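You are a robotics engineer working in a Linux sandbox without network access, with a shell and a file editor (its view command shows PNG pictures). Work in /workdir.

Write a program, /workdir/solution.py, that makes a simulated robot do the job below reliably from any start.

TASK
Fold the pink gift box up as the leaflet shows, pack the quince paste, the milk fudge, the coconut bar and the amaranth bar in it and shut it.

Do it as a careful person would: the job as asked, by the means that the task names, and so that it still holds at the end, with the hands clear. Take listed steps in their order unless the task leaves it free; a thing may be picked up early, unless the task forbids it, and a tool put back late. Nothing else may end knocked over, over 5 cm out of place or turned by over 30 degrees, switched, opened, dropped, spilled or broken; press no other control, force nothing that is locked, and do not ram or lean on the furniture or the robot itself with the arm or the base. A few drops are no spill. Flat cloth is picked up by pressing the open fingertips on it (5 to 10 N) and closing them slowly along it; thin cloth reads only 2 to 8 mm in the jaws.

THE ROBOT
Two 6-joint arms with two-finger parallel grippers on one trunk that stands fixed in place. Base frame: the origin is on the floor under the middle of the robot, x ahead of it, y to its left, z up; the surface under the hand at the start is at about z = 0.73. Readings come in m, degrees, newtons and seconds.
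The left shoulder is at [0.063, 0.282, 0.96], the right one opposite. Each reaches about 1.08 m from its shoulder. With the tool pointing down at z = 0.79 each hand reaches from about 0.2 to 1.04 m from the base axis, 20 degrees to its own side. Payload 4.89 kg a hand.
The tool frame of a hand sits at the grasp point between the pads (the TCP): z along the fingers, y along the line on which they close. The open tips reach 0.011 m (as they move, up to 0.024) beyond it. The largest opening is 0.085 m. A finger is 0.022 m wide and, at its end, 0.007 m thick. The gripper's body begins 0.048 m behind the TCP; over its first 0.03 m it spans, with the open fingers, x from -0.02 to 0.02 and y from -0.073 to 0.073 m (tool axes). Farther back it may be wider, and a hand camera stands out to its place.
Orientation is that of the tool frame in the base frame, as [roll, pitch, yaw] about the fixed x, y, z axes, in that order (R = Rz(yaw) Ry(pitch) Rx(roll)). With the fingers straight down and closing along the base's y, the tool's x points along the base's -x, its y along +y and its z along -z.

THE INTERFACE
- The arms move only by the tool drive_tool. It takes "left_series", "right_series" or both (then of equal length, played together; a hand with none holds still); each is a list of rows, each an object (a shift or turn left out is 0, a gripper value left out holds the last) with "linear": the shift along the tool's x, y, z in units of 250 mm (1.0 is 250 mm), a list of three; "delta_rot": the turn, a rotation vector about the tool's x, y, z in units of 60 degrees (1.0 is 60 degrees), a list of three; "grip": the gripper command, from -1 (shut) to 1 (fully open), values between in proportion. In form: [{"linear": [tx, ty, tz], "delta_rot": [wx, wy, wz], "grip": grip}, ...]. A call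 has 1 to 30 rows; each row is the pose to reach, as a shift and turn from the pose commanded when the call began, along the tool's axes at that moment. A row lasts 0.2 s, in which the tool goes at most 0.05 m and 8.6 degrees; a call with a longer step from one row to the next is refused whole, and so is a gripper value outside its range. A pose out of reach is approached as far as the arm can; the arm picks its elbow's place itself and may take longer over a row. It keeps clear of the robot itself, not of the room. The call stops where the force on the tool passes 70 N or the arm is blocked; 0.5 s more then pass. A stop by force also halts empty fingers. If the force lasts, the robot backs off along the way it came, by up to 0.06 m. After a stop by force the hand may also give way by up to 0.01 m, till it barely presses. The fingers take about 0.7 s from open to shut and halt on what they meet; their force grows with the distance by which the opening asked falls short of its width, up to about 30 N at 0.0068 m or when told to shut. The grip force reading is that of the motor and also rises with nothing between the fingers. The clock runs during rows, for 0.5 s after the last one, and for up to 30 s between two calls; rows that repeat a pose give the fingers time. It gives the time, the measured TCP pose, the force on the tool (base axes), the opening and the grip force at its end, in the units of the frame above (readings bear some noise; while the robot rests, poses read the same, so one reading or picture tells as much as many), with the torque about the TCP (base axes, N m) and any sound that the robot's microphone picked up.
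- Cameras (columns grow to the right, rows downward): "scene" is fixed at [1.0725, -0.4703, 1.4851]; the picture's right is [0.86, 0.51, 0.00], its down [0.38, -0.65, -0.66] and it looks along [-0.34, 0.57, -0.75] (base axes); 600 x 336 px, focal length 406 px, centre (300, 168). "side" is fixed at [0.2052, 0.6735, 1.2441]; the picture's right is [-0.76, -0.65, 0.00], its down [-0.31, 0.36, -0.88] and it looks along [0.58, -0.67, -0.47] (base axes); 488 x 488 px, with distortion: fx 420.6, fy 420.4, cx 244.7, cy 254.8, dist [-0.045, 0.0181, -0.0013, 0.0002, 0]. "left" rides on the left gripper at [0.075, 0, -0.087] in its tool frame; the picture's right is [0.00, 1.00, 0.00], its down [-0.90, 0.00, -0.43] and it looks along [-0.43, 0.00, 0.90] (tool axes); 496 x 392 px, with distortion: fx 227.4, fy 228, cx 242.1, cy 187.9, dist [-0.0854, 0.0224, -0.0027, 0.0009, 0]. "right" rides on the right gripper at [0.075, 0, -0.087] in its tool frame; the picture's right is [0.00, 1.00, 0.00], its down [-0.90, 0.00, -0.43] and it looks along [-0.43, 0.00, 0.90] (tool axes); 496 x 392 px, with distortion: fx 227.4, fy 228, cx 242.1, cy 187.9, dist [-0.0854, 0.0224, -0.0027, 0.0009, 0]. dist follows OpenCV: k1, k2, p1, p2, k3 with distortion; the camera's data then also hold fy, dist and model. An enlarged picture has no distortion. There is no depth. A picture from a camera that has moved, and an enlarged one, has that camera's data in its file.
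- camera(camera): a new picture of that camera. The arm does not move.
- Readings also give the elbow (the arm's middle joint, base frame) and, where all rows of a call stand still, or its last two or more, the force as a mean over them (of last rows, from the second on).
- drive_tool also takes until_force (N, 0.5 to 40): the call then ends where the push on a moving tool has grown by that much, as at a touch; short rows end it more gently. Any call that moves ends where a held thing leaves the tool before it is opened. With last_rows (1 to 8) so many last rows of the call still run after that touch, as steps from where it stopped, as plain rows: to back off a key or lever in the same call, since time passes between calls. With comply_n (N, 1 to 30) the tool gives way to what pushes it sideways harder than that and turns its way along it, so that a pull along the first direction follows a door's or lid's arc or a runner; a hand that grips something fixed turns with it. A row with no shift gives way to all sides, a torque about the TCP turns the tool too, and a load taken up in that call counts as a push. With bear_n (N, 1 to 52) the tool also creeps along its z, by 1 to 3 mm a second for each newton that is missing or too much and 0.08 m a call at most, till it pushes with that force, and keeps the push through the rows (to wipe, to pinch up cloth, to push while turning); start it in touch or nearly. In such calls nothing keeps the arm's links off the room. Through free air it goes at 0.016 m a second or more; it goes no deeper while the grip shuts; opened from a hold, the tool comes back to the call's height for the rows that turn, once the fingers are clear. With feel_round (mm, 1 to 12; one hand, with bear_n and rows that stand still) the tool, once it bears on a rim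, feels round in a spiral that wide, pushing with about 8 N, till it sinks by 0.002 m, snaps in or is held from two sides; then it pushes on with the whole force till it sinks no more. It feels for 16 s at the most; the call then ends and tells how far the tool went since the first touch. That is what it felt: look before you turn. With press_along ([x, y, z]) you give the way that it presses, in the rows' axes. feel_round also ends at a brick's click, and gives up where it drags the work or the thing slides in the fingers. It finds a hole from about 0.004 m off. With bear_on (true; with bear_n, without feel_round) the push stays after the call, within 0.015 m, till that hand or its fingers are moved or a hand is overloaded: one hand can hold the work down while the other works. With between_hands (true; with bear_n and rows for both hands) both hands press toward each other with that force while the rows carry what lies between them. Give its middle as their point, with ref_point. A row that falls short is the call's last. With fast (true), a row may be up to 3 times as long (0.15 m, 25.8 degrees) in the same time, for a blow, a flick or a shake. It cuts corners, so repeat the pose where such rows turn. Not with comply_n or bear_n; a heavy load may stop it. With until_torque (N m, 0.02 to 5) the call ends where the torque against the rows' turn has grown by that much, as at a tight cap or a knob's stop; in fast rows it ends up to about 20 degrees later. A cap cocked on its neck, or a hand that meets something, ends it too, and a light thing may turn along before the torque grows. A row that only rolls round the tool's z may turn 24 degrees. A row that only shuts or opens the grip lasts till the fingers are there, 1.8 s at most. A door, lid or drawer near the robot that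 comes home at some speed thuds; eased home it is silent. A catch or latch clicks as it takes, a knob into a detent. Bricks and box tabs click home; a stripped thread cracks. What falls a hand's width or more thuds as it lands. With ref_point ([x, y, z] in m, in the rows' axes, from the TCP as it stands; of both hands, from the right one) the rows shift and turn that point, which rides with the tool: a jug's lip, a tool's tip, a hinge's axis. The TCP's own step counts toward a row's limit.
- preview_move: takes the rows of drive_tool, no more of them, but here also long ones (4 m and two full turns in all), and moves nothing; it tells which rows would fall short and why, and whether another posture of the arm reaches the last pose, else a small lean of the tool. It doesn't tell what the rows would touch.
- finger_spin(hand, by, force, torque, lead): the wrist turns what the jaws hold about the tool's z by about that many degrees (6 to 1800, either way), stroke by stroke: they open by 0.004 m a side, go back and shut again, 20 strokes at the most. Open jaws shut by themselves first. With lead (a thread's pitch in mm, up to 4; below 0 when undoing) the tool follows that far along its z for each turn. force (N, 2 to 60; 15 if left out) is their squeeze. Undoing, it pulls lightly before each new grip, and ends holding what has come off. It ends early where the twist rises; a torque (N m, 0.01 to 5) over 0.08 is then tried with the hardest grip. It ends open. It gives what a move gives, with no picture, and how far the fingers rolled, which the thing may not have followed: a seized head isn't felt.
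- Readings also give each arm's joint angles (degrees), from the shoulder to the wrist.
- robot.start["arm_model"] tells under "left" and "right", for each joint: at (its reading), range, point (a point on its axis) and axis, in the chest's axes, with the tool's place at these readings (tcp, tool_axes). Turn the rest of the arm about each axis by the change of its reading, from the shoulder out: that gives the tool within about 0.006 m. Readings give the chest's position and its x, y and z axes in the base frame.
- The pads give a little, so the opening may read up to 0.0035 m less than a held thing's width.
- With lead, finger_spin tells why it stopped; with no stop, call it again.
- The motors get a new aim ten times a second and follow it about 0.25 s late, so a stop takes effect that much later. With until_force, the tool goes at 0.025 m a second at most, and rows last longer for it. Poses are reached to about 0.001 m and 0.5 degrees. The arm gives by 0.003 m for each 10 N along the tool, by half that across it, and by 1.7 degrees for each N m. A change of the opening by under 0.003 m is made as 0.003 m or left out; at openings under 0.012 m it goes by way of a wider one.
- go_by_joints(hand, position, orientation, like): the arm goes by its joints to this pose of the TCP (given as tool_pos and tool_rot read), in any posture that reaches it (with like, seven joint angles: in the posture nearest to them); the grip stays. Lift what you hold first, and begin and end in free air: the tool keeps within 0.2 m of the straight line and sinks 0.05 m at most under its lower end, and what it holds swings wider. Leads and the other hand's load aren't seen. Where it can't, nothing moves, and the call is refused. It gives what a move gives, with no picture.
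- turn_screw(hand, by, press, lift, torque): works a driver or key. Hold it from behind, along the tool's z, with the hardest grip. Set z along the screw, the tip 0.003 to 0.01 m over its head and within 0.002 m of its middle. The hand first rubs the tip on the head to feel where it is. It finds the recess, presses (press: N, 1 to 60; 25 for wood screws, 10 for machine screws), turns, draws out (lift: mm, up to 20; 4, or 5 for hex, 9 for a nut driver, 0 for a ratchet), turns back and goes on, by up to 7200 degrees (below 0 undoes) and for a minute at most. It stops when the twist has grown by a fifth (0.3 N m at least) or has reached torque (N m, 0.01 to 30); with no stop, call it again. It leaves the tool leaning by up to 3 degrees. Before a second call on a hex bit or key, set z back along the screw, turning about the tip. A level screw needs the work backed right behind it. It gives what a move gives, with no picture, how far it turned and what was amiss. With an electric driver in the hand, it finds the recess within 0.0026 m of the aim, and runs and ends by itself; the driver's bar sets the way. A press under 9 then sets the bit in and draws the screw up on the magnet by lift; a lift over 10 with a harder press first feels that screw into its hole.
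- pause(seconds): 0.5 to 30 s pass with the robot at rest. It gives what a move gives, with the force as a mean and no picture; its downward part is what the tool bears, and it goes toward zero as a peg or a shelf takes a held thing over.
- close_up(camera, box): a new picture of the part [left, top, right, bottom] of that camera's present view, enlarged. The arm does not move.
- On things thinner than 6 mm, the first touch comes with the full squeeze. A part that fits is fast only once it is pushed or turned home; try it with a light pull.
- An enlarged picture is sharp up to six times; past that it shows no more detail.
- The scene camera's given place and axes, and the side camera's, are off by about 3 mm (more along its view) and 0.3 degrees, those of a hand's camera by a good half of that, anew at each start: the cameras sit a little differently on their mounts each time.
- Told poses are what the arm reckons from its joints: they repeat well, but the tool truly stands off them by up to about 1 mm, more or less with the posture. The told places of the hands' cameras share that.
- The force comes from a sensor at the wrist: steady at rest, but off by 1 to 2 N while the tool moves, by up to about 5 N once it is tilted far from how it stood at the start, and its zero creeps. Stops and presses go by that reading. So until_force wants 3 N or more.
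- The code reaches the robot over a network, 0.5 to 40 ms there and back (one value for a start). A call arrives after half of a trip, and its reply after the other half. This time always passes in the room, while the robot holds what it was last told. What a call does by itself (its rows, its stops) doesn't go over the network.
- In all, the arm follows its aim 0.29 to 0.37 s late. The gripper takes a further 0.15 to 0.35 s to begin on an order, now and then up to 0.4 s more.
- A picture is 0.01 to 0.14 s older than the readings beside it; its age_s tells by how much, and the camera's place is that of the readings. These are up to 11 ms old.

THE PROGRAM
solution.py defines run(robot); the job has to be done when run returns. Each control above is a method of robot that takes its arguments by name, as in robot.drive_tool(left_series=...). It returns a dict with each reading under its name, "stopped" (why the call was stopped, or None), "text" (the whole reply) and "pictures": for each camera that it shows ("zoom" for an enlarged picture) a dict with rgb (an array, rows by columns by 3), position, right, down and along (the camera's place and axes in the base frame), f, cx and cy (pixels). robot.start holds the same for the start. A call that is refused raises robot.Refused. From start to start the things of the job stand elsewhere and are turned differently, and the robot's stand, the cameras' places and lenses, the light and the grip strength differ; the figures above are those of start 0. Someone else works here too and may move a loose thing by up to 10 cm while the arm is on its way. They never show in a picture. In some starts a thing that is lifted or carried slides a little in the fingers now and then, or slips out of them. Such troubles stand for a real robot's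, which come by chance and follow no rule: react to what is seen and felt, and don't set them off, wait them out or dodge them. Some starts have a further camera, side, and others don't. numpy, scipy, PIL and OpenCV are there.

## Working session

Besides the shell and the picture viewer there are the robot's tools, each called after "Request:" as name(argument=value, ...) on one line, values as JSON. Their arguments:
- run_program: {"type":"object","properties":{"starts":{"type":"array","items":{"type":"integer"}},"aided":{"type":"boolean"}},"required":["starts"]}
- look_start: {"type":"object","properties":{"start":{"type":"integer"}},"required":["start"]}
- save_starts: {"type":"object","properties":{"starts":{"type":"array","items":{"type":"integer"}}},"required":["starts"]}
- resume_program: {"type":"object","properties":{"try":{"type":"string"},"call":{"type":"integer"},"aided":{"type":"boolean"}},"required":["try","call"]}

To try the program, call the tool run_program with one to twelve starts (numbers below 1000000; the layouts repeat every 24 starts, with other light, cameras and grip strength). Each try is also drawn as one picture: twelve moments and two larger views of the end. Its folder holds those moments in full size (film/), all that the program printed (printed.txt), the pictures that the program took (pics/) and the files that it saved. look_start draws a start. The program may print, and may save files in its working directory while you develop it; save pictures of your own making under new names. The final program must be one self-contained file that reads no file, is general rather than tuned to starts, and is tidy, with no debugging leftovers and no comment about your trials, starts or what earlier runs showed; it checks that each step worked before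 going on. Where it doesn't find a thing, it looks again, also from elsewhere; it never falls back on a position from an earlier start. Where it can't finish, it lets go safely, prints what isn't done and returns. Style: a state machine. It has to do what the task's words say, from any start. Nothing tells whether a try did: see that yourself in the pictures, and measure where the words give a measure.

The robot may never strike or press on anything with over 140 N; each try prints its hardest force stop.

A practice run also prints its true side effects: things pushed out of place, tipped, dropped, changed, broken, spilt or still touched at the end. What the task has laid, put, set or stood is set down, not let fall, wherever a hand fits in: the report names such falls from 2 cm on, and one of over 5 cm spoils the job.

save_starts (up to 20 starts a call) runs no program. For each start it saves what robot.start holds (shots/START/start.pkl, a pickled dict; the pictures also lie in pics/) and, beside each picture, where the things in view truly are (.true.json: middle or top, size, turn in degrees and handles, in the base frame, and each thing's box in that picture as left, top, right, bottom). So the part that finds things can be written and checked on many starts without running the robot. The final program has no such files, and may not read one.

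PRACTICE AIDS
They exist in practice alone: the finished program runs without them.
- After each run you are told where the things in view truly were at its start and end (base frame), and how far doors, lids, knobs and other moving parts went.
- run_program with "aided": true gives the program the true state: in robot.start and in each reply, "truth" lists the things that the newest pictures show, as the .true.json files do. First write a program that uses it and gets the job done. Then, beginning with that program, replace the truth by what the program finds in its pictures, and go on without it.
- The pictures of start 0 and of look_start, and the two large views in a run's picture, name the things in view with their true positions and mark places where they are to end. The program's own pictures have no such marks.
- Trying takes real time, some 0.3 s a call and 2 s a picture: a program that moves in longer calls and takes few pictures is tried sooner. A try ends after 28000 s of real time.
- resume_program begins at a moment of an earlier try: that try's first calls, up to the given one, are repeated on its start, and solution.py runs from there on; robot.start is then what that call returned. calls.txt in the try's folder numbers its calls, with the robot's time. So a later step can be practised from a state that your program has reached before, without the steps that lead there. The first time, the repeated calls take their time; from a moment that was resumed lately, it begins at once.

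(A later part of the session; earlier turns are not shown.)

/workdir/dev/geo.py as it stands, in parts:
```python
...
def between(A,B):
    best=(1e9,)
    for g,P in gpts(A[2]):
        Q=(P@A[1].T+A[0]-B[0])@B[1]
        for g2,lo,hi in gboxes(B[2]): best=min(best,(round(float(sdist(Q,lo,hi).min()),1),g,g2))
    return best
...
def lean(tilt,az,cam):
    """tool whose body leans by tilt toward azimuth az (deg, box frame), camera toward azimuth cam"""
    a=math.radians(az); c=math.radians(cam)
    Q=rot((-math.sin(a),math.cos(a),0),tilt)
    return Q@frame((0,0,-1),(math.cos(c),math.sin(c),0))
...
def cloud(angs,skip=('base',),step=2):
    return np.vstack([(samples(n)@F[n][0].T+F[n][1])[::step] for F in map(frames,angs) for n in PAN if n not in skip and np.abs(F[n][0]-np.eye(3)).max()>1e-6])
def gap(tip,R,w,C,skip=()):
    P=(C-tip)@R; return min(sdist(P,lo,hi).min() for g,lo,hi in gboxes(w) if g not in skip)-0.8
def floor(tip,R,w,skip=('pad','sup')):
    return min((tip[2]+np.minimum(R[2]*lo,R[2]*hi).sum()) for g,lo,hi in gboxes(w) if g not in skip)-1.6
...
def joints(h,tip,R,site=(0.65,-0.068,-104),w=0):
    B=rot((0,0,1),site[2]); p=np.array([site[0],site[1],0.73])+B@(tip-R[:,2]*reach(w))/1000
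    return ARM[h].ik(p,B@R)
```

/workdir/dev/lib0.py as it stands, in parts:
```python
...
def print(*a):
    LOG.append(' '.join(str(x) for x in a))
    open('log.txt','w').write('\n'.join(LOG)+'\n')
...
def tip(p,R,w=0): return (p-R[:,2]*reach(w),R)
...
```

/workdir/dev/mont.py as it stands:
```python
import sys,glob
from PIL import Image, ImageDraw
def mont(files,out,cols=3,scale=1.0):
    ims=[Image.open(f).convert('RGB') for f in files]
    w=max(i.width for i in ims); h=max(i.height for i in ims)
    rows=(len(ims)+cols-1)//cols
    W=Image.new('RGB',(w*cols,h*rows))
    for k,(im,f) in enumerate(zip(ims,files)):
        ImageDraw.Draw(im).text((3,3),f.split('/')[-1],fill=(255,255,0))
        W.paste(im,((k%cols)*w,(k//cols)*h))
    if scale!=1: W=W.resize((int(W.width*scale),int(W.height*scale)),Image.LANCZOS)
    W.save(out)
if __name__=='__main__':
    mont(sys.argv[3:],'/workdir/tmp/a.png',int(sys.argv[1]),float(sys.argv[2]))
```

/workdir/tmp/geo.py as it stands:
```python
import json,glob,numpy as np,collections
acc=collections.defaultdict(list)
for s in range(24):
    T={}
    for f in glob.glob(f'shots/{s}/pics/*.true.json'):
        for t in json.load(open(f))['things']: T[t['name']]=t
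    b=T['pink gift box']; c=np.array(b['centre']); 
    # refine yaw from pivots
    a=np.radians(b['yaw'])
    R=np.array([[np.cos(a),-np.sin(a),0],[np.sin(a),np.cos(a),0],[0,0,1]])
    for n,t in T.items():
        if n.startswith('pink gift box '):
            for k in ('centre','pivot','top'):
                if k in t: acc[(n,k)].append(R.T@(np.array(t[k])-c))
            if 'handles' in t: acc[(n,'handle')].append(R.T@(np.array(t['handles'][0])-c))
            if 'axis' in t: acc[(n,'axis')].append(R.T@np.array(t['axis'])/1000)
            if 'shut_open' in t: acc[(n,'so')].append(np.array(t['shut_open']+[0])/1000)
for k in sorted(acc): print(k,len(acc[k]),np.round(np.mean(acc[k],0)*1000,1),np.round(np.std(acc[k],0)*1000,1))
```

View /workdir/tmp/a.png

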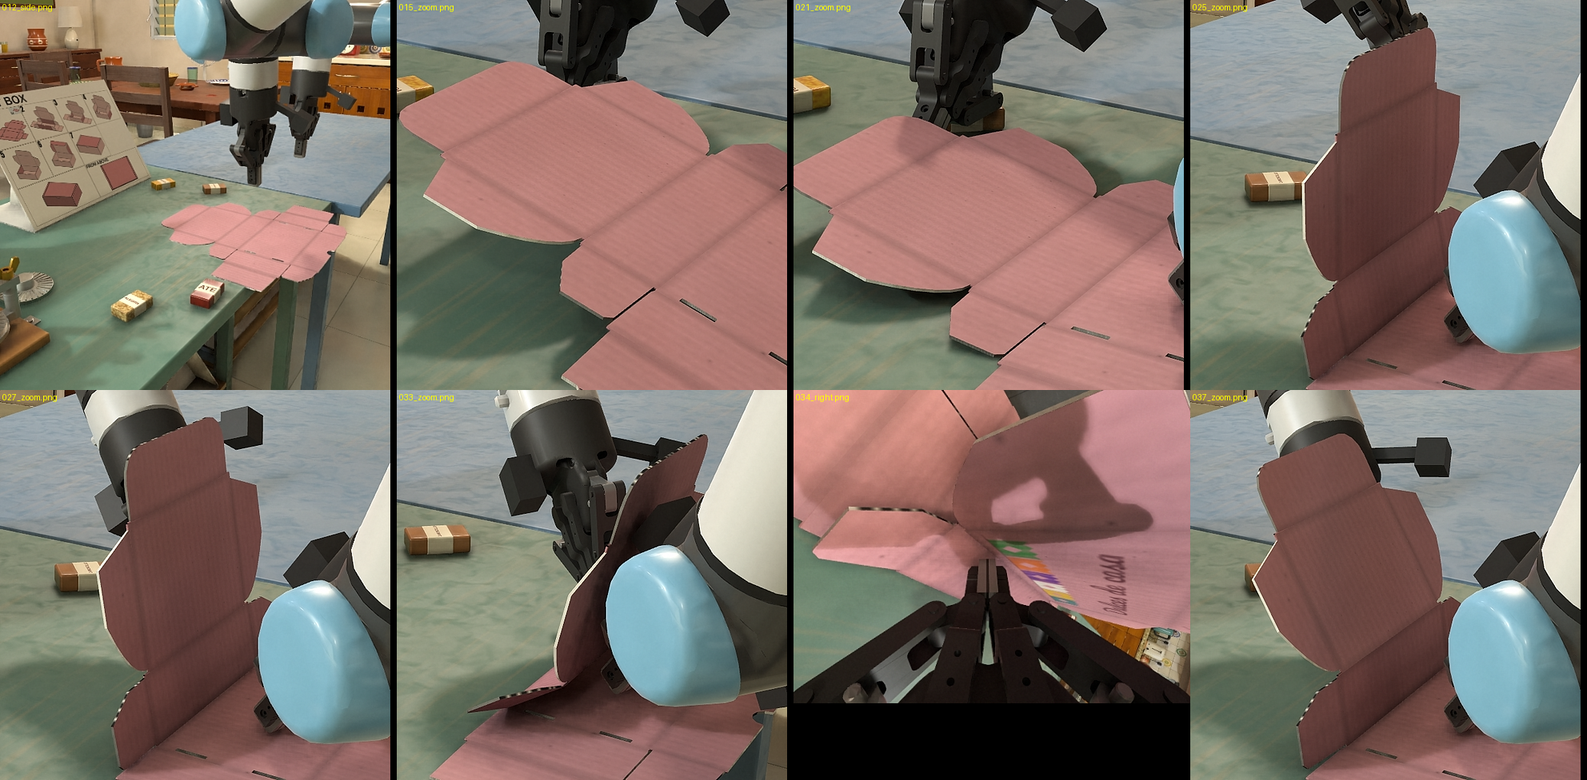

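```bash
cd /workdir; cat > tmp/d6.py <<'E'
import sys; sys.path.insert(0,'/workdir/dev')
from geo import *
import itertools
def sup(R,n,w=0):
    C=np.array([(x,y,0) for x in(-11,11) for y in(-6.5-w/2,6.5+w/2)])@R.T; return (C@n).max()
base={'front':88,'back':87,'lid':-10}
print('back ear')
for a in (-35,0,30,60,90,120,158):
    ang=dict(base,fearR=90,bearR=max(a,-12)); C=cloud([ang],step=3); C2=cloud([ang],skip=('base','bearR'),step=3)
    n=np.array([-math.sin(math.radians(a)),-math.cos(math.radians(a)),0]); P=np.array([83.4+32*math.cos(math.radians(a)),53.4-32*math.sin(math.radians(a)),0]); res=[]
    for tilt,az,cam in itertools.product((15,25,35,45),range(-100,100,20),(-90,-60,-120)):
        R=lean(tilt,az,cam); tip=P-n*(0.8+sup(R,n)); tip[2]=6+sup(R,np.array([0,0,-1.]))
        g=min(gap(tip,R,0,C2),gap(tip,R,0,C,('pad',))*2+6,floor(tip,R,0))
        res.append((round(float(g)),tilt,az,cam))
    print(a,sorted(res,reverse=True)[:10])
print('holder second side')
ang=dict(base,fearR=90,bearR=90,fearL=90,bearL=90,outerL=90,topL=90,innerL=90); C=cloud([ang],step=2); res=[]
for X,Y,tilt,az,cam in itertools.product((-45,-35,-25,-15),(-5,5,15),(15,25,35),(180,-160,-140,-120),(-90,-120,-150,180,-60)):
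    R=lean(tilt,az,cam); tip=np.array([X,Y,1.6+sup(R,np.array([0,0,-1.]))]); g=gap(tip,R,0,C)
    if g>5:
        d=between((tip,R,0),(np.array([62,0,28.]),lean(8,-90,-90),45))[0]
        res.append((round(float(min(g,d/2))),round(float(g)),d,X,Y,tilt,az,cam))
for r in sorted(res,reverse=True)[:12]: print(r)
E
python3 tmp/d6.py
```

```text
back ear
-35 [(20, 45, 80, -60), (18, 45, 40, -90), (18, 45, 20, -120), (16, 45, 60, -60), (15, 45, 60, -90), (15, 45, 20, -90), (14, 45, 80, -90), (13, 45, 60, -120), (13, 35, 40, -90), (11, 35, 80, -60)]
0 [(17, 45, 60, -90), (13, 45, 40, -90), (12, 35, 60, -90), (10, 45, 80, -60), (9, 45, 40, -120), (9, 45, 20, -120), (9, 35, 20, -120), (7, 45, 60, -120), (6, 45, 60, -60), (5, 45, 80, -90)]
30 [(13, 45, 40, -120), (12, 45, -20, -120), (7, 45, -20, -90), (6, 45, 20, -120), (6, 35, -20, -90), (5, 45, 60, -90), (5, 45, 20, -60), (5, 45, 0, -120), (5, 35, 60, -120), (5, 35, 40, -120)]
60 [(14, 45, -20, -120), (11, 45, -40, -120), (10, 45, 0, -90), (10, 35, -40, -120), (8, 35, 0, -90), (7, 45, -20, -90), (7, 25, -40, -120), (6, 45, 20, -60), (6, 35, -20, -90), (6, 25, 0, -90)]
90 [(12, 45, -20, -120), (11, 45, 0, -60), (10, 45, 20, -60), (10, 35, -20, -120), (9, 45, -40, -120), (9, 35, -40, -120), (8, 45, 0, -90), (8, 45, -20, -60), (8, 45, -60, -120), (8, 35, 0, -60)]
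120 [(13, 45, 0, -90), (9, 45, 0, -60), (9, 45, -20, -90), (9, 45, -20, -120), (9, 35, -20, -90), (7, 25, -20, -60), (7, 15, -20, -60), (6, 35, -20, -120), (6, 25, -20, -90), (5, 45, -20, -60)]
158 [(12, 15, -60, -90), (12, 15, -100, -90), (11, 45, -20, -90), (11, 25, -40, -90), (11, 25, -80, -60), (11, 25, -100, -60), (11, 15, -80, -90), (10, 25, -60, -60), (9, 45, -20, -60), (9, 35, -20, -60)]
holder second side
(-3, 7, -6.5, -15, -5, 15, -120, -90)
(-3, 7, -6.6, -15, 15, 15, -120, -90)
(-4, 7, -7.0, -15, 5, 15, -120, -90)
(-4, 7, -8.9, -15, 15, 15, -120, -120)
(-4, 5, -7.1, -35, 15, 15, -120, 180)
(-5, 7, -9.6, -15, 5, 15, -120, -120)
(-5, 5, -10.8, -15, 15, 15, -120, 180)
```

```bash
cd /workdir; cat > tmp/d6.py <<'E'
import sys; sys.path.insert(0,'/workdir/dev')
from geo import *
import itertools
def sup(R,n,w=0):
    C=np.array([(x,y,0) for x in(-11,11) for y in(-6.5-w/2,6.5+w/2)])@R.T; return (C@n).max()
base={'front':88,'back':87,'lid':-10}
ang=dict(base,fearR=90,bearR=90,fearL=90,bearL=90,outerL=90,topL=90,innerL=90); C=cloud([ang],step=2); res=[]
for X,Y,tilt,az,cam in itertools.product((-35,-25,-15,-5),(-5,5,15),(25,32,40),(180,-160,-140,-120,-100),(0,-30,-60,-90,-120,-150,180)):
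    R=lean(tilt,az,cam); tip=np.array([X,Y,1.6+sup(R,np.array([0,0,-1.]))]); g=gap(tip,R,0,C)
    if g>4:
        d=min(between((tip,R,0),W)[0] for W in((np.array([64,0,28.]),lean(12,-20,-90),45),(np.array([80,0,20.]),lean(8,-90,-90),8)))
        if d>8: res.append((round(float(min(g,d/2))),round(float(g)),d,X,Y,tilt,az,cam,joints('left',tip,R,(0.6,-0.08,-90))))
for r in sorted(res,key=lambda r:-r[0])[:14]: print(r)
E
python3 tmp/d6.py
```

```text
(4, 4, 13.6, -5, 5, 25, -160, -150, array([ 25.4,  44.6,  99.3, 162.2,  72.8, -31.8]))
```

```bash
cd /workdir; ls; ls dev tmp | head -100; cat dev/lib0.py; cat dev/lib1.py
```

```text
dev
pics
runs
shots
solution.py
src
start0
tmp
dev:
e1.py
e10.py
e11.py
e12.py
e2.py
e3.py
e4.py
e5.py
e6.py
e7.py
e8.py
e9.py
geo.py
last.sh
lib0.py
lib1.py
mont.py
vis0.py

tmp:
a.png
b.png
d1.py
d2.py
d3.py
d4.py
d5.py
d6.py
geo.py
o.py
scenes0.png
scenes1.png
import numpy as np, json, math, time
import cv2
from scipy.spatial.transform import Rotation as Rot

def rot(axis, deg):
    axis=np.asarray(axis,float)
    return Rot.from_rotvec(axis/np.linalg.norm(axis)*math.radians(deg)).as_matrix()
def unit(v):
    v=np.asarray(v,float); return v/np.linalg.norm(v)
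def frame(z, x):
    z=unit(z); x=np.asarray(x,float); x=unit(x-z*(x@z)); return np.column_stack([x,np.cross(z,x),z])
def rpy(R): return Rot.from_matrix(R).as_euler('xyz',degrees=True)
def from_rpy(a): return Rot.from_euler('xyz',a,degrees=True).as_matrix()
HANDS=('left','right')
class Rig:
    def __init__(s, robot):
        s.robot=robot; s.r=robot.start; s.cmd={}; s.grip={}
        for h in HANDS: s.sync(h)
        s.n=0
    def pose(s,h): return np.array(s.r[h+'_tool_pos'],float), from_rpy(s.r[h+'_tool_rot'])
    def force(s,h): return np.array(s.r[h+'_ft_force'],float)
    def sync(s,h): s.cmd[h]=s.pose(h)
    def dense(s,h,way,step,turn):
        p0,R0=s.cmd[h]; out=[]
        for w in way:
            p,R=np.asarray(w[0],float),w[1]
            rv=Rot.from_matrix(R0.T@R).as_rotvec()
            n=max(1,math.ceil(np.linalg.norm(p-p0)/step-1e-9),math.ceil(np.degrees(np.linalg.norm(rv))/turn-1e-9))
            for i in range(1,n+1): out.append((p0+(p-p0)*i/n,R0@Rot.from_rotvec(rv*i/n).as_matrix(),w[2] if len(w)>2 else None))
            p0,R0=p,R
        return out
    def rows(s,h,pts):
        p0,R0=s.cmd[h]; rows=[]
        for p,R,g in pts:
            row={'linear':list(R0.T@(p-p0)/0.25),'delta_rot':list(np.degrees(Rot.from_matrix(R0.T@R).as_rotvec())/60)}
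            row={k:[float(x) for x in v] for k,v in row.items()}
            if g is not None: row['grip']=float(g)
            rows.append(row)
        return rows
    def move(s,step=0.045,turn=8.0,left=None,right=None,**kw):
        pts={h:s.dense(h,w,step,turn) for h,w in (('left',left),('right',right)) if w}
        n=max(len(v) for v in pts.values())
        for h in pts: pts[h]+= [pts[h][-1]]*(n-len(pts[h]))
        for i in range(0,n,30):
            s.r=s.robot.drive_tool(**{h+'_series':s.rows(h,v[i:i+30]) for h,v in pts.items()},**kw)
            for h,v in pts.items(): s.cmd[h]=v[i:i+30][-1][:2]
            if s.r['stopped']:
                ('force on the tool changed' in s.r['stopped']) or print('STOPPED',s.r['stopped'][:170])
                for h in pts: s.sync(h)
                break
        return s.r
    def show(s,tag='',hands=HANDS):
        o=f"[{s.r['time']:.1f}] {tag}"
        for h in hands:
            p,R=s.pose(h); c,Rc=s.cmd[h]
            if hasattr(s,'B'):
                o+=f" | {h[0]} t={np.round(s.B.T@(p+R[:,2]*reach(s.r[h+'_gripper_width'])-s.c)*1000,1)} e={np.round(s.B.T@(p-c)*1000,1)} F={np.round(s.B.T@s.force(h),1)}"
                continue
            o+=f" | {h[0]} p={np.round(p*1000,1)} e={np.round((p-c)*1000,1)} {np.degrees(Rot.from_matrix(Rc.T@R).magnitude()):.1f}d F={s.force(h)} w={s.r[h+'_gripper_width']}"
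        extra=[l for l in s.r['text'].split('\n') if not l.startswith(('left_','right_','chest','time','stopped')) and 'joints allow' not in l]
        print(o,angles(s.r),*extra)

PIV={'front wall':(0,-53.4),'back wall':(0,53.4),'lid':(0,105.8),'tuck flap':(0,210.3)}
CEN={'front wall':(0,-78.9),'back wall':(0,79.6),'lid':(0,158.1),'tuck flap':(0,232.7)}
for sd,sg in (('left',-1),('right',1)):
    for n,pv,ce in (('back ear',(83.4,79.9),(106.8,77.9)),('front ear',(83.4,-79.9),(106.8,-77.9)),('inner wall',(142.65,0),(168.2,0)),('outer wall',(85.85,0),(112,0)),('wall top',(137.8,0),(140.4,0)),('lid wing',(77.8,157),(96.85,159.6))):
        PIV[sd+' '+n]=(sg*pv[0],pv[1]); CEN[sd+' '+n]=(sg*ce[0],ce[1])
def truth_box(tr):
    """box frame from the truth list (flat parts only)"""
    A=[];B=[]
    for t in tr:
        n=t['name'][14:]
        if t['name']=='pink gift box': A.append((0,0));B.append(t['centre'][:2]); yaw=t['yaw']
        elif t['name'].startswith('pink gift box ') and n in PIV and abs(t['centre'][2]-0.731)<0.0006 and abs(t['pivot'][2]-0.731)<0.0006:
            A+= [PIV[n],CEN[n]]; B+=[t['pivot'][:2],t['centre'][:2]]
    A=np.array(A)/1000;B=np.array(B)
    if len(A)>3:
        a=A-A.mean(0);b=B-B.mean(0)
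        th=math.atan2((a[:,0]*b[:,1]-a[:,1]*b[:,0]).sum(),(a*b).sum())
    else: th=math.radians(yaw)
    R=rot([0,0,1],math.degrees(th)); c=B.mean(0)-R[:2,:2]@A.mean(0)
    return np.array([c[0],c[1],0.73]),R
def angles(r,full=False):
    o=[]
    for t in r.get('truth',[]):
        if t['name']=='pink gift box': o.append(f"box {t['centre'][0]*1000:.0f},{t['centre'][1]*1000:.0f},{t['yaw']:.0f}"+(f" t{t['tilt']}" if t['tilt'] else ''))
        elif 'now' in t and t['name'].startswith('pink') and (full or abs(t['now'])>0.25): o.append(''.join(w[0] for w in t['name'][14:].split())+'=%g'%t['now'])
    return ' '.join(o)
LOG=[]
def print(*a):
    LOG.append(' '.join(str(x) for x in a))
    open('log.txt','w').write('\n'.join(LOG)+'\n')
np.set_printoptions(suppress=True,linewidth=200)
def project(pic,P):
    d=np.asarray(P,float)-np.asarray(pic['position'])
    z=d@np.asarray(pic['along']); zz=np.where(z>1e-3,z,np.nan)
    x=d@np.asarray(pic['right'])/zz; y=d@np.asarray(pic['down'])/zz
    if pic.get('dist') is not None:
        k1,k2,p1,p2,k3=pic['dist']; r2=x*x+y*y; q=1+r2*(k1+r2*(k2+r2*k3))
        x,y=x*q+2*p1*x*y+p2*(r2+2*x*x),y*q+p1*(r2+2*y*y)+2*p2*x*y
    return np.stack([pic['cx']+pic['f']*x,pic['cy']+pic.get('fy',pic['f'])*y],-1)
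def zoom_at(robot,pic,cam,p,half):
    u,v=project(pic,p); d=(np.asarray(p)-pic['position'])@pic['along']; h=half*pic['f']/d
    H,W=pic['rgb'].shape[:2]
    return robot.close_up(camera=cam,box=[int(max(0,u-h*W/H)),int(max(0,v-h)),int(min(W,u+h*W/H)),int(min(H,v+h))])

def reach(w): return (24.3-(58-math.sqrt(58**2-(w*500-5)**2)))/1000
def tip(p,R,w=0): return (p-R[:,2]*reach(w),R)
class Box(Rig):
    def frame_from_truth(s):
        s.c,s.B=truth_box(s.r['truth'])
    def W(s,x,y,z): return s.c+s.B@np.array([x,y,z],float)/1000
    def T(s,z,x): return s.B@frame(z,x)
    def at(s,P,R,w=0,off=(0,0)):
        """pose that puts the fingertip point (offset in tool x,y, mm) at box point P"""
        return (s.W(*P)-R@np.array([off[0]/1000,off[1]/1000,reach(w)]),R)
    def where(s,h,off=(0,0)):
        p,R=s.pose(h); return s.B.T@(p+R@np.array([off[0]/1000,off[1]/1000,reach(s.r[h+'_gripper_width'])])-s.c)*1000
    def go(s,h,way,**kw): return s.move(**{h:way},**kw)
    def hold(s,h,X,Y,R,off,n=18):
        s.go(h,[s.at((X,Y,70),R,0,off)+(-1,),s.at((X,Y,7),R,0,off)])
        f0=s.force(h)
        s.go(h,[s.at((X,Y,-4),R,0,off)],step=0.002,until_force=4)
        s.press(h,np.array([0,0,n]),f0)
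        s.show('hold',[h])
    def press(s,h,want,f0,tol=2.0):
        for i in range(5):
            e=want-(s.force(h)-f0)
            if np.linalg.norm(e)<tol: break
            p,R=s.cmd[h]
            s.go(h,[(p-e*np.array([0.00028,0.00028,0.00045]),R)])
            print('   press',np.round(s.B.T@(s.force(h)-f0),1))
    def lean(s,h,d,n,f0):
        for i in range(4):
            e=n+(s.force(h)-f0)@d
            if e<1: break
            p,R=s.cmd[h]
            s.go(h,[(p+d*max(e*0.0005,0.001),R)])
            print('   lean',np.round(s.B.T@(s.force(h)-f0),1),np.round(s.B.T@(s.cmd[h][0]-s.pose(h)[0])*1000,1))
    def pic(s,cam):
        r=s.robot.camera(camera=cam); s.r=dict(s.r,truth=r.get('truth',[])); return r['pictures'][cam]
def lean(tilt,az,cam):
    a=math.radians(az); c=math.radians(cam)
    return rot((-math.sin(a),math.cos(a),0),tilt)@frame((0,0,-1),(math.cos(c),math.sin(c),0))
def corner(R,d,w=0):
    """tool-frame offset (mm) of the fingertip's farthest point along box direction d"""
    C=np.array([(x,y,0) for x in(-11,11) for y in(-6.5-w*500,6.5+w*500)]); s=C@R.T@unit(d)
    return C[s>s.max()-0.3].mean(0)[:2]
def sind(a): return math.sin(math.radians(a))
def cosd(a): return math.cos(math.radians(a))
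class X(Box):
    def P(s,P,R,d=(0,0,-1),w=0):
        return s.at(P,s.B@R,w,corner(R,d,w))
    def pt(s,h,R,d): return s.where(h,corner(R,d))
    def bear(s,h,n,rows=8,**kw):
        R=s.cmd[h][1]
        s.r=s.robot.drive_tool(**{h+'_series':[{'linear':[0,0,0],'delta_rot':[0,0,0]}]*rows},bear_n=n,press_along=[float(v) for v in R.T@[0,0,-1]],**kw)
        s.sync(h)
    def hold(s,h,Xp,Yp,R,n=25,via=()):
        s.fly(h,list(via)+[s.P((Xp,Yp,90),R)+(-1,),s.P((Xp,Yp,15),R)]); s.fly(h,[s.P((Xp,Yp,6),R)])
        s.bear(h,n,bear_on=True); s.show('hold',[h])
    def fly(s,h,way,**kw):
        s.go(h,way,**kw); s.sync(h)
    def up(s,h,dz=0.1):
        p,R=s.pose(h); s.sync(h); s.fly(h,[(p+[0,0,dz],R)])
    def edge(s,h,R,out,along,hinge,L,start):
        """touch the table beyond the free edge, then the edge; returns the contact point"""
        out=np.array((*out,0.)); d=-out+(0,0,-0.01)
        base=np.array((*along,0.))+out*hinge
        s.fly(h,[s.P(base+out*(L+start)+(0,0,60),R,d)+(-1,),s.P(base+out*(L+start)+(0,0,9),R,d)])
        s.go(h,[s.P(base+out*(L+start)+(0,0,4),R,d),s.P(base+out*(L+start)+(0,0,-5),R,d)],step=0.002,until_force=4); s.show('table',[h])
        z0=s.pt(h,R,d)[2]+0.25
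        s.go(h,[s.P(base+out*(L+start)+(0,0,z0),R,d),s.P(base+out*(L-5)+(0,0,z0),R,d)],step=0.0015,until_force=5); s.show('edge',[h])
        t=s.pt(h,R,d); print('   contact',np.round(t,1),'z0',round(z0,2),'edge off',round((t-base)@out-L,2))
        t[2]=z0
        return t,out,d
    def snap(s,*cams):
        T={}
        for c in cams:
            r=s.robot.camera(camera=c)
            for t in r.get('truth',[]): T[t['name']]=t
        print('   ',angles({'truth':list(T.values())})); return list(T.values())
    def allangles(s): return s.snap('side','scene')
    def peek(s,P,half=0.08,cam='side'):
        pic=s.robot.start['pictures'].get(cam) if cam in s.robot.start.get('pictures',{}) else None
        if pic is None or cam in HANDS:
            if not hasattr(s,'cams'): s.cams={}
            if cam not in s.cams or cam in HANDS: s.cams[cam]=s.robot.camera(camera=cam)['pictures'][cam]
            pic=s.cams[cam]
        r=zoom_at(s.robot,pic,cam,s.W(*P),half); s.r=dict(s.r,truth=r.get('truth',[])); print('    peek',angles(r,True)); return {t['name'][14:]:t.get('now') for t in r.get('truth',[])}
```

```bash
cd /workdir; cat dev/e12.py; cat dev/e9.py; cat dev/e10.py; cat dev/last.sh
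```

```text
def run(robot):
    g=X(robot); g.c=np.array([0.5910,-0.0789,0.73]); g.B=rot((0,0,1),-90.03)
    def wait(t): g.r=robot.pause(seconds=t); g.show(f'  wait {t}',['right'])
    H=lean(35,-110,-110); R0=lean(52,5,-90); up=(-.3,0,1)
    g.move(left=[g.P((-20,-65,90),H),g.P((-20,-65,10),H)],right=[g.P((130,228,120),R0,up),g.P((100,228,22),R0,up)]); [g.sync(h) for h in HANDS]
    g.go('left',[g.P((-20,-64,-11),H)],step=0.005); g.peek((0,140,30),0.12); g.show('pitched')
    g.fly('right',[g.P((62,226,19),R0,up)],step=0.02); g.show('under')
    g.fly('left',[g.P((-20,-65,10),H)],step=0.008); g.fly('left',[g.P((-20,-8,18),H),g.P((-20,-8,6),H)]); g.bear('left',25,bear_on=True); g.show('held'); g.peek((0,140,30),0.12)
    def at(b,l,s,X,R,off=0):
        a=b+l if s>0 else b
        n=np.array([0,-sind(a),cosd(a)]); P=np.array([X,53.4+52.4*cosd(b)+s*cosd(a),0.8+52.4*sind(b)+s*sind(a)])-n*(0.8+off)
        return g.P(P,R,n+(-.05,0,0))
    def go(K):
        g.go('right',[at(b,l,s,X,lean(t,az,c),off) for b,l,s,X,t,az,c,off in K],step=0.03); g.show(str(K[-1][:3]),['right'])
    go([(10,7,121,61,52,5,-90,10),(18,14,121,61,52,8,-90,10),(27,21,121,60,52,15,-90,9),(36,28,120,59,52,25,-90,7)])
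    go([(45,35,118,58,52,38,-90,4),(55,42,115,58,52,50,-90,0)]); g.peek((0,70,90),0.14)
    go([(60,35,70,58,52,55,-90,0),(68,26,25,58,52,55,-90,0),(78,22,3,58,52,55,-90,0)]); g.peek((0,70,90),0.14)
    go([(90,12,-6,56,52,55,-90,0),(105,0,-8,55,52,55,-85,0),(120,-15,-8,53,48,55,-70,0),(135,-30,-8,51,44,55,-55,0)])
    go([(145,-40,-8,50,42,55,-45,0),(153,-45,-8,50,42,55,-45,0)]); wait(5); g.peek((0,30,70),0.14); g.pic('right')
    go([(135,-30,-8,51,44,55,-55,0),(115,-20,-8,53,48,55,-70,3),(95,-20,-8,53,48,55,-70,8),(80,-20,-8,55,48,55,-70,20)]); wait(1); g.peek((0,70,90),0.14)
def run(robot):
    g=X(robot); g.frame_from_truth()
    RL=lean(8,180,-90); RR=lean(8,0,-90)
    a=(-112,20); b=(112,20)
    g.move(left=[g.P((*a,90),RL)+(-1,),g.P((*a,6),RL)],right=[g.P((*b,90),RR)+(-1,),g.P((*b,6),RR)])
    g.bear('left',12); g.bear('right',12)
    c0,B0=g.c,g.B; c1=np.array([0.585,-0.08,0.73]); yaw0=math.degrees(math.atan2(B0[1,0],B0[0,0])); dy=-90-yaw0
    way={}
    for h in HANDS:
        p,R=g.cmd[h]
        way[h]=[(c0+(c1-c0)*k+rot((0,0,1),dy*k)@(p-c0),rot((0,0,1),dy*k)@R) for k in np.linspace(0,1,16)[1:]]
    g.move(**way,bear_n=12); g.show('dragged')
    g.move(**{h:[(g.pose(h)[0]+[0,0,0.15],g.pose(h)[1])] for h in HANDS if g.sync(h) is None}); 
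    [g.sync(h) for h in HANDS]
    T=g.snap('left','right','side'); g.c,g.B=truth_box(T); print(g.c,math.degrees(math.atan2(g.B[1,0],g.B[0,0])))
    R=lean(35,-70,-70); H=lean(20,180,-90)
    def at(th,r=40,X=35):
        n=np.array([0,sind(th),cosd(th)])
        return g.P(np.array([X,-53.4-r*cosd(th),0.8+r*sind(th)])-0.8*n,R,(0,1,0.3))
    g.fly('right',[g.P((100,-150,100),R),g.P((35,-125,-25),R,(0,1,.3))])
    g.hold('left',-35,20,H,25)
    g.peek((0,-50,20),0.1)
    g.go('right',[at(t) for t in (-35,-20,0,15,30,45,60,75,90)],step=0.02); g.show('90')
    last=90
    for top in (100,110,120,126):
        g.go('right',[at(t) for t in np.linspace(last,top,5)],step=0.02); g.show(f'at{top}',['right'])
        last=top-45
        g.go('right',[at(t) for t in np.linspace(top,last,5)],step=0.02); g.show('  rest',[])
    g.show('end'); g.pic('right'); g.pic('left'); g.peek((0,-50,20),0.15)
def run(robot):
    g=X(robot); g.c=np.array([0.5930,-0.0789,0.73]); g.B=rot((0,0,1),-90)
    g.peek((0,-50,20),0.1)
    def wait(t): g.r=robot.pause(seconds=t); g.show(f'  wait {t}',['right'])
    def ear(a,r=36,z=7):
        n=np.array([-sind(a),cosd(a),0]); 
        R=lean(18,a-90,-90)
        P=np.array([83.4+r*cosd(a),-53.4+r*sind(a),z])-0.8*n
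        return g.P(P,R,n)
    g.fly('right',[g.P((60,-130,60),lean(18,-120,-90)),ear(-50,z=20),ear(-45)])
    def goe(a,b): g.go('right',[ear(t) for t in np.linspace(a,b,8)],step=0.03); g.show(f'ear{b}',['right'])
    goe(-45,30); wait(4); goe(30,-40); goe(-40,90); goe(90,158); wait(5); g.pic('right'); g.peek((40,-50,20),0.1); goe(158,60)
    g.up('right',0.08)
    R=lean(0,0,-90)
    def at(th,r=42,X=40):
        R=lean(np.interp(th,(0,90),(5,-10)),-90,-90)
        n=np.array([0,sind(th),cosd(th)])
        return g.P(np.array([X,-53.4-r*cosd(th),0.8+r*sind(th)])+0.8*n,R,-n+(0,-.05,0))
    def go(a,b,tag=''): g.go('right',[at(t) for t in np.linspace(a,b,5)],step=0.03); g.show(f'{tag}{b}',['right'])
    g.fly('right',[g.P((40,-28,80),lean(-10,-90,-90)),at(105)])
    for a in (65,40,10,-25):
        go(105,a); wait(4); go(a,105)
    g.peek((0,-50,20),0.1)
#!/bin/bash
# usage: last.sh [cols] [scale]
d=$(ls -d /workdir/runs/* | sort | tail -1)
echo $d; date
cut -c1-${W:-260} $d/log.txt; tail -n 20 $d/printed.txt
f=$(ls $d/pics/*.png | grep -v /000_)
[ -n "$f" ] && python3 /workdir/dev/mont.py ${1:-4} ${2:-1} $f
exit 0
```

```bash
cd /workdir; cat dev/geo.py; cat tmp/d6.py
```

```text
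"""offline geometry: blank, gripper, arms, clearance, drawing"""
import numpy as np, math, cv2, pickle
from scipy.spatial.transform import Rotation as Rot
from scipy.spatial import cKDTree
np.set_printoptions(suppress=True,linewidth=200,precision=1)
def rot(axis,deg):
    axis=np.asarray(axis,float); return Rot.from_rotvec(axis/np.linalg.norm(axis)*math.radians(deg)).as_matrix()
def unit(v): v=np.asarray(v,float); return v/np.linalg.norm(v)
def frame(z,x):
    z=unit(z); x=np.asarray(x,float); x=unit(x-z*(x@z)); return np.column_stack([x,np.cross(z,x),z])
def rect(x0,x1,y0,y1): return [(x0,y0),(x1,y0),(x1,y1),(x0,y1)]
def arc(cx,cy,r,a0,a1,n=5): return [(cx+r*math.cos(math.radians(a)),cy+r*math.sin(math.radians(a))) for a in np.linspace(a0,a1,n)]
PAN={'base':(None,None,None,rect(-85.85,85.85,-53.4,53.4)),
 'front':('base',(0,-53.4),(0,-1),[(-83.4,-53.4),(-83.4,-105.7)]+arc(0,-105.7,11,180,0,7)+[(83.4,-105.7),(83.4,-53.4)]),
 'back':('base',(0,53.4),(0,1),rect(-83.4,83.4,53.4,105.8)),
 'lid':('back',(0,105.8),(0,1),rect(-77.8,77.8,105.8,210.3)),
 'flap':('lid',(0,210.3),(0,1),[(73.6,210.3)]+arc(49.6,232.7,24,0,90)+arc(-49.6,232.7,24,90,180)+[(-73.6,210.3)])}
for s,n in((1,'R'),(-1,'L')):
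    m=lambda pts,t=1:[(s*x,t*y) for x,y in pts]
    ear=[(83.4,55.5),(129,56),(132.7,59.7),(132.7,88),(108,102),(83.4,104)]
    PAN['fear'+n]=('front',(s*83.4,0),(s,0),m(ear,-1)); PAN['bear'+n]=('back',(s*83.4,0),(s,0),m(ear))
    PAN['outer'+n]=('base',(s*85.85,0),(s,0),m(rect(85.85,137.8,-54.3,54.3)))
    PAN['top'+n]=('outer'+n,(s*137.8,0),(s,0),m(rect(137.8,142.65,-51.5,51.5)))
    half=[(142.65,51.3),(192.8,48.2),(192.8,37.5),(194.6,37.5),(194.6,18.5),(192.8,18.5)]
    PAN['inner'+n]=('top'+n,(s*142.65,0),(s,0),m(half)+m(half[::-1],-1))
    PAN['wing'+n]=('lid',(s*77.8,0),(s,0),m([(77.8,107.8),(85,108.8),(92,112.7),(99.5,119),(107,128.5),(114,140),(121.5,152),(121.5,189.5),(77.8,205.5)]))
def frames(ang):
    F={}
    for n,(par,pv,out,poly) in PAN.items():
        if par is None: F[n]=(np.eye(3),np.array([0,0,0.8])); continue
        R,t=F[par]; Q=rot(np.cross((*out,0),(0,0,1)),ang.get(n,0)); p=np.array((*pv,0.))
        F[n]=(R@Q,t+R@(p-Q@p))
    return F
def polys(ang):
    F=frames(ang); return {n:np.array([(*p,0) for p in PAN[n][3]])@F[n][0].T+F[n][1] for n in PAN}
_S={}
def samples(n):
    if n not in _S:
        P=np.array(PAN[n][3],np.float32); lo=P.min(0);hi=P.max(0)
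        g=[(x,y,0) for x in np.arange(lo[0],hi[0],3) for y in np.arange(lo[1],hi[1],3) if cv2.pointPolygonTest(P,(float(x),float(y)),False)>0]
        for a,b in zip(P,np.roll(P,-1,0)):
            k=int(np.linalg.norm(b-a)/1.5)+1; g+=[(*(a+(b-a)*i/k),0) for i in range(k)]
        _S[n]=np.array(g,float)
    return _S[n]
def reach(w): return 24.3-(58-math.sqrt(58**2-(w/2-5)**2))
def gboxes(w=0):
    """boxes in the tool frame, origin at the tip"""
    r=reach(w); h=w/2; B=[]
    for s in(1,-1):
        yy=lambda a,b:sorted((s*a,s*b))
        B.append(('pad',(-11,11),yy(h,h+6.5),(-37.5,0)))
        B.append(('sup',(-7.5,7.5),yy(h+5,h+13),(-40,-6.5)))
        k=w/85
        steps=[(-38,-44,h+2,h+26),(-44,-52,h*0.8+3,h*0.93+33),(-52,-62,h*0.6+3,h*0.75+42),(-62,-72,h*0.4+3,h*0.55+51),(-72,-82,0,h*0.35+60)]
        for z1,z0,y0,y1 in steps: B.append(('link',(-14,14) if z1>-45 else (-19.5,19.5),yy(y0,min(75,y1)),(z0,z1)))
    B.append(('knuck',(-19.5,19.5),(-63-8*k,63+8*k),(-r-75,-82)))
    B.append(('palm',(-30,30),(-50,50),(-r-100,-r-75)))
    B.append(('body',(-37.5,37.5),(-37.5,37.5),(-r-190,-r-100)))
    B.append(('box',(-55,-32),(-15,15),(-r-122,-r-85)))
    B.append(('cam',(60,100),(-20,20),(-r-120,-r-78)))
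    B.append(('brk',(30,70),(-15,15),(-r-125,-r-105)))
    B.append(('wrist',(-50,50),(-50,50),(-r-300,-r-190)))
    return [(n,np.array([x[0],y[0],z[0]]),np.array([x[1],y[1],z[1]])) for n,x,y,z in B]
def sdist(P,lo,hi):
    q=np.maximum(lo-P,P-hi); return np.linalg.norm(np.maximum(q,0),axis=1)+np.minimum(q.max(1),0)
def gpts(w):
    out=[]
    for n,lo,hi in gboxes(w):
        ax=[np.linspace(lo[i],hi[i],max(2,int((hi[i]-lo[i])/7)+1)) for i in range(3)]
        G=np.stack(np.meshgrid(*ax),-1).reshape(-1,3); out.append((n,G[((G==lo)|(G==hi)).any(1)]))
    return out
def clear(tip,R,w,ang,lim=8):
    """list of (distance, gripper part, panel) under lim; box frame mm"""
    F=frames(ang); o=[]
    for n in PAN:
        P=(samples(n)@F[n][0].T+F[n][1]-tip)@R
        d={}
        for g,lo,hi in gboxes(w): d[g]=min(d.get(g,1e9),sdist(P,lo,hi).min()-0.8)
        o+=[(round(v,1),g,n) for g,v in d.items() if v<lim]
    d={}
    for g,P in gpts(w): d[g]=min(d.get(g,1e9),(P@R.T+tip)[:,2].min())
    o+=[(round(v,1),g,'table') for g,v in d.items() if v<lim]
    return [(float(a),b,c) for a,b,c in sorted(o)]
def between(A,B):
    best=(1e9,)
    for g,P in gpts(A[2]):
        Q=(P@A[1].T+A[0]-B[0])@B[1]
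        for g2,lo,hi in gboxes(B[2]): best=min(best,(round(float(sdist(Q,lo,hi).min()),1),g,g2))
    return best
def draw(ang,tools,views=((0,-1,0.05),(1,0,0.05),(0.001,-0.001,1),(0.6,-1,0.7)),scale=1.1,size=(480,400),centre=(0,0,110)):
    faces=[(p,(200,170,240) if n!='base' else (170,140,210)) for n,p in polys(ang).items()]
    for tip,R,w in tools:
        for n,lo,hi in gboxes(w):
            C=np.array([[(lo,hi)[i][0],(lo,hi)[j][1],(lo,hi)[k][2]] for i in(0,1) for j in(0,1) for k in(0,1)])@R.T+tip
            for f in((0,1,3,2),(4,5,7,6),(0,1,5,4),(2,3,7,6),(0,2,6,4),(1,3,7,5)): faces.append((C[list(f)],(90,200,90) if n=='cam' else(140,140,140)))
    ims=[]
    for v in views:
        v=unit(v); r=unit(np.cross((0,0,1),v)); u=np.cross(v,r); im=np.full((size[1],size[0],3),255,np.uint8)
        for P,c in sorted(faces,key=lambda f:f[0].mean(0)@v):
            q=np.int32(np.c_[(P-centre)@r*scale+size[0]/2,-(P-centre)@u*scale+size[1]/2]*8)
            o=im.copy(); cv2.fillPoly(o,[q],c,cv2.LINE_AA,3); im=cv2.addWeighted(o,.6,im,.4,0); cv2.polylines(im,[q],True,(0,0,0),1,cv2.LINE_AA,3)
        ims.append(im)
    return np.hstack(ims)
class Arm:
    def __init__(s,start,h):
        m=start['arm_model'][h]; k=[0,1,3,4,5,6]; C=np.array(start['chest axes']).T; c=np.array(start['chest position'])
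        s.at=np.array(m['at'])[k]; s.rng=np.array(m['range'])[k]; s.pt=np.array(m['point'])[k]@C.T+c; s.ax=np.array(m['axis'])[k]@C.T
        s.tcp=C@m['tcp']+c; s.R=C@np.array(m['tool_axes']).T
    def fk(s,q):
        R=np.eye(3);t=np.zeros(3);P=[];A=[]
        for p,a,d in zip(s.pt,s.ax,q-s.at):
            P.append(R@p+t);A.append(R@a); Q=rot(a,d); t=t+R@(p-Q@p); R=R@Q
        return R@s.tcp+t,R@s.R,np.array(P),np.array(A)
    def ik(s,p,R,q=None):
        q=s.at.copy() if q is None else q.copy()
        for i in range(80):
            p0,R0,P,A=s.fk(q); e=np.r_[p-p0,0.3*Rot.from_matrix(R@R0.T).as_rotvec()]
            if np.linalg.norm(e)<2e-4: return q
            J=np.r_[np.cross(A,p0-P).T,0.3*A.T]; d=np.degrees(J.T@np.linalg.solve(J@J.T+2e-4*np.eye(6),e))
            q=np.clip(q+d*min(1,15/np.abs(d).max()),s.rng[:,0],s.rng[:,1])
        return None
t=lambda d:math.tan(math.radians(d))
def lean(tilt,az,cam):
    """tool whose body leans by tilt toward azimuth az (deg, box frame), camera toward azimuth cam"""
    a=math.radians(az); c=math.radians(cam)
    Q=rot((-math.sin(a),math.cos(a),0),tilt)
    return Q@frame((0,0,-1),(math.cos(c),math.sin(c),0))
def lowest(R,w=0):
    C=np.array([(x,y,0) for x in(-11,11) for y in(-6.5-w/2,6.5+w/2)])@R.T
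    k=C[:,2]<C[:,2].min()+0.05; return C[k].mean(0)
def cloud(angs,skip=('base',),step=2):
    return np.vstack([(samples(n)@F[n][0].T+F[n][1])[::step] for F in map(frames,angs) for n in PAN if n not in skip and np.abs(F[n][0]-np.eye(3)).max()>1e-6])
def gap(tip,R,w,C,skip=()):
    P=(C-tip)@R; return min(sdist(P,lo,hi).min() for g,lo,hi in gboxes(w) if g not in skip)-0.8
def floor(tip,R,w,skip=('pad','sup')):
    return min((tip[2]+np.minimum(R[2]*lo,R[2]*hi).sum()) for g,lo,hi in gboxes(w) if g not in skip)-1.6
def far(R,d,w=0):
    C=np.array([(x,y,0) for x in(-11,11) for y in(-6.5-w/2,6.5+w/2)])@R.T; s=C@unit(d); return C[s>s.max()-0.3].mean(0)
START=pickle.load(open('/workdir/shots/7/start.pkl','rb')); ARM={h:Arm(START,h) for h in('left','right')}
def joints(h,tip,R,site=(0.65,-0.068,-104),w=0):
    B=rot((0,0,1),site[2]); p=np.array([site[0],site[1],0.73])+B@(tip-R[:,2]*reach(w))/1000
    return ARM[h].ik(p,B@R)
import sys; sys.path.insert(0,'/workdir/dev')
from geo import *
import itertools
def sup(R,n,w=0):
    C=np.array([(x,y,0) for x in(-11,11) for y in(-6.5-w/2,6.5+w/2)])@R.T; return (C@n).max()
base={'front':88,'back':87,'lid':-10}
ang=dict(base,fearR=90,bearR=90,fearL=90,bearL=90,outerL=90,topL=90,innerL=90); C=cloud([ang],step=2); res=[]
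for X,Y,tilt,az,cam in itertools.product((-35,-25,-15,-5),(-5,5,15),(25,32,40),(180,-160,-140,-120,-100),(0,-30,-60,-90,-120,-150,180)):
    R=lean(tilt,az,cam); tip=np.array([X,Y,1.6+sup(R,np.array([0,0,-1.]))]); g=gap(tip,R,0,C)
    if g>4:
        d=min(between((tip,R,0),W)[0] for W in((np.array([64,0,28.]),lean(12,-20,-90),45),(np.array([80,0,20.]),lean(8,-90,-90),8)))
        if d>8: res.append((round(float(min(g,d/2))),round(float(g)),d,X,Y,tilt,az,cam,joints('left',tip,R,(0.6,-0.08,-90))))
for r in sorted(res,key=lambda r:-r[0])[:14]: print(r)
```

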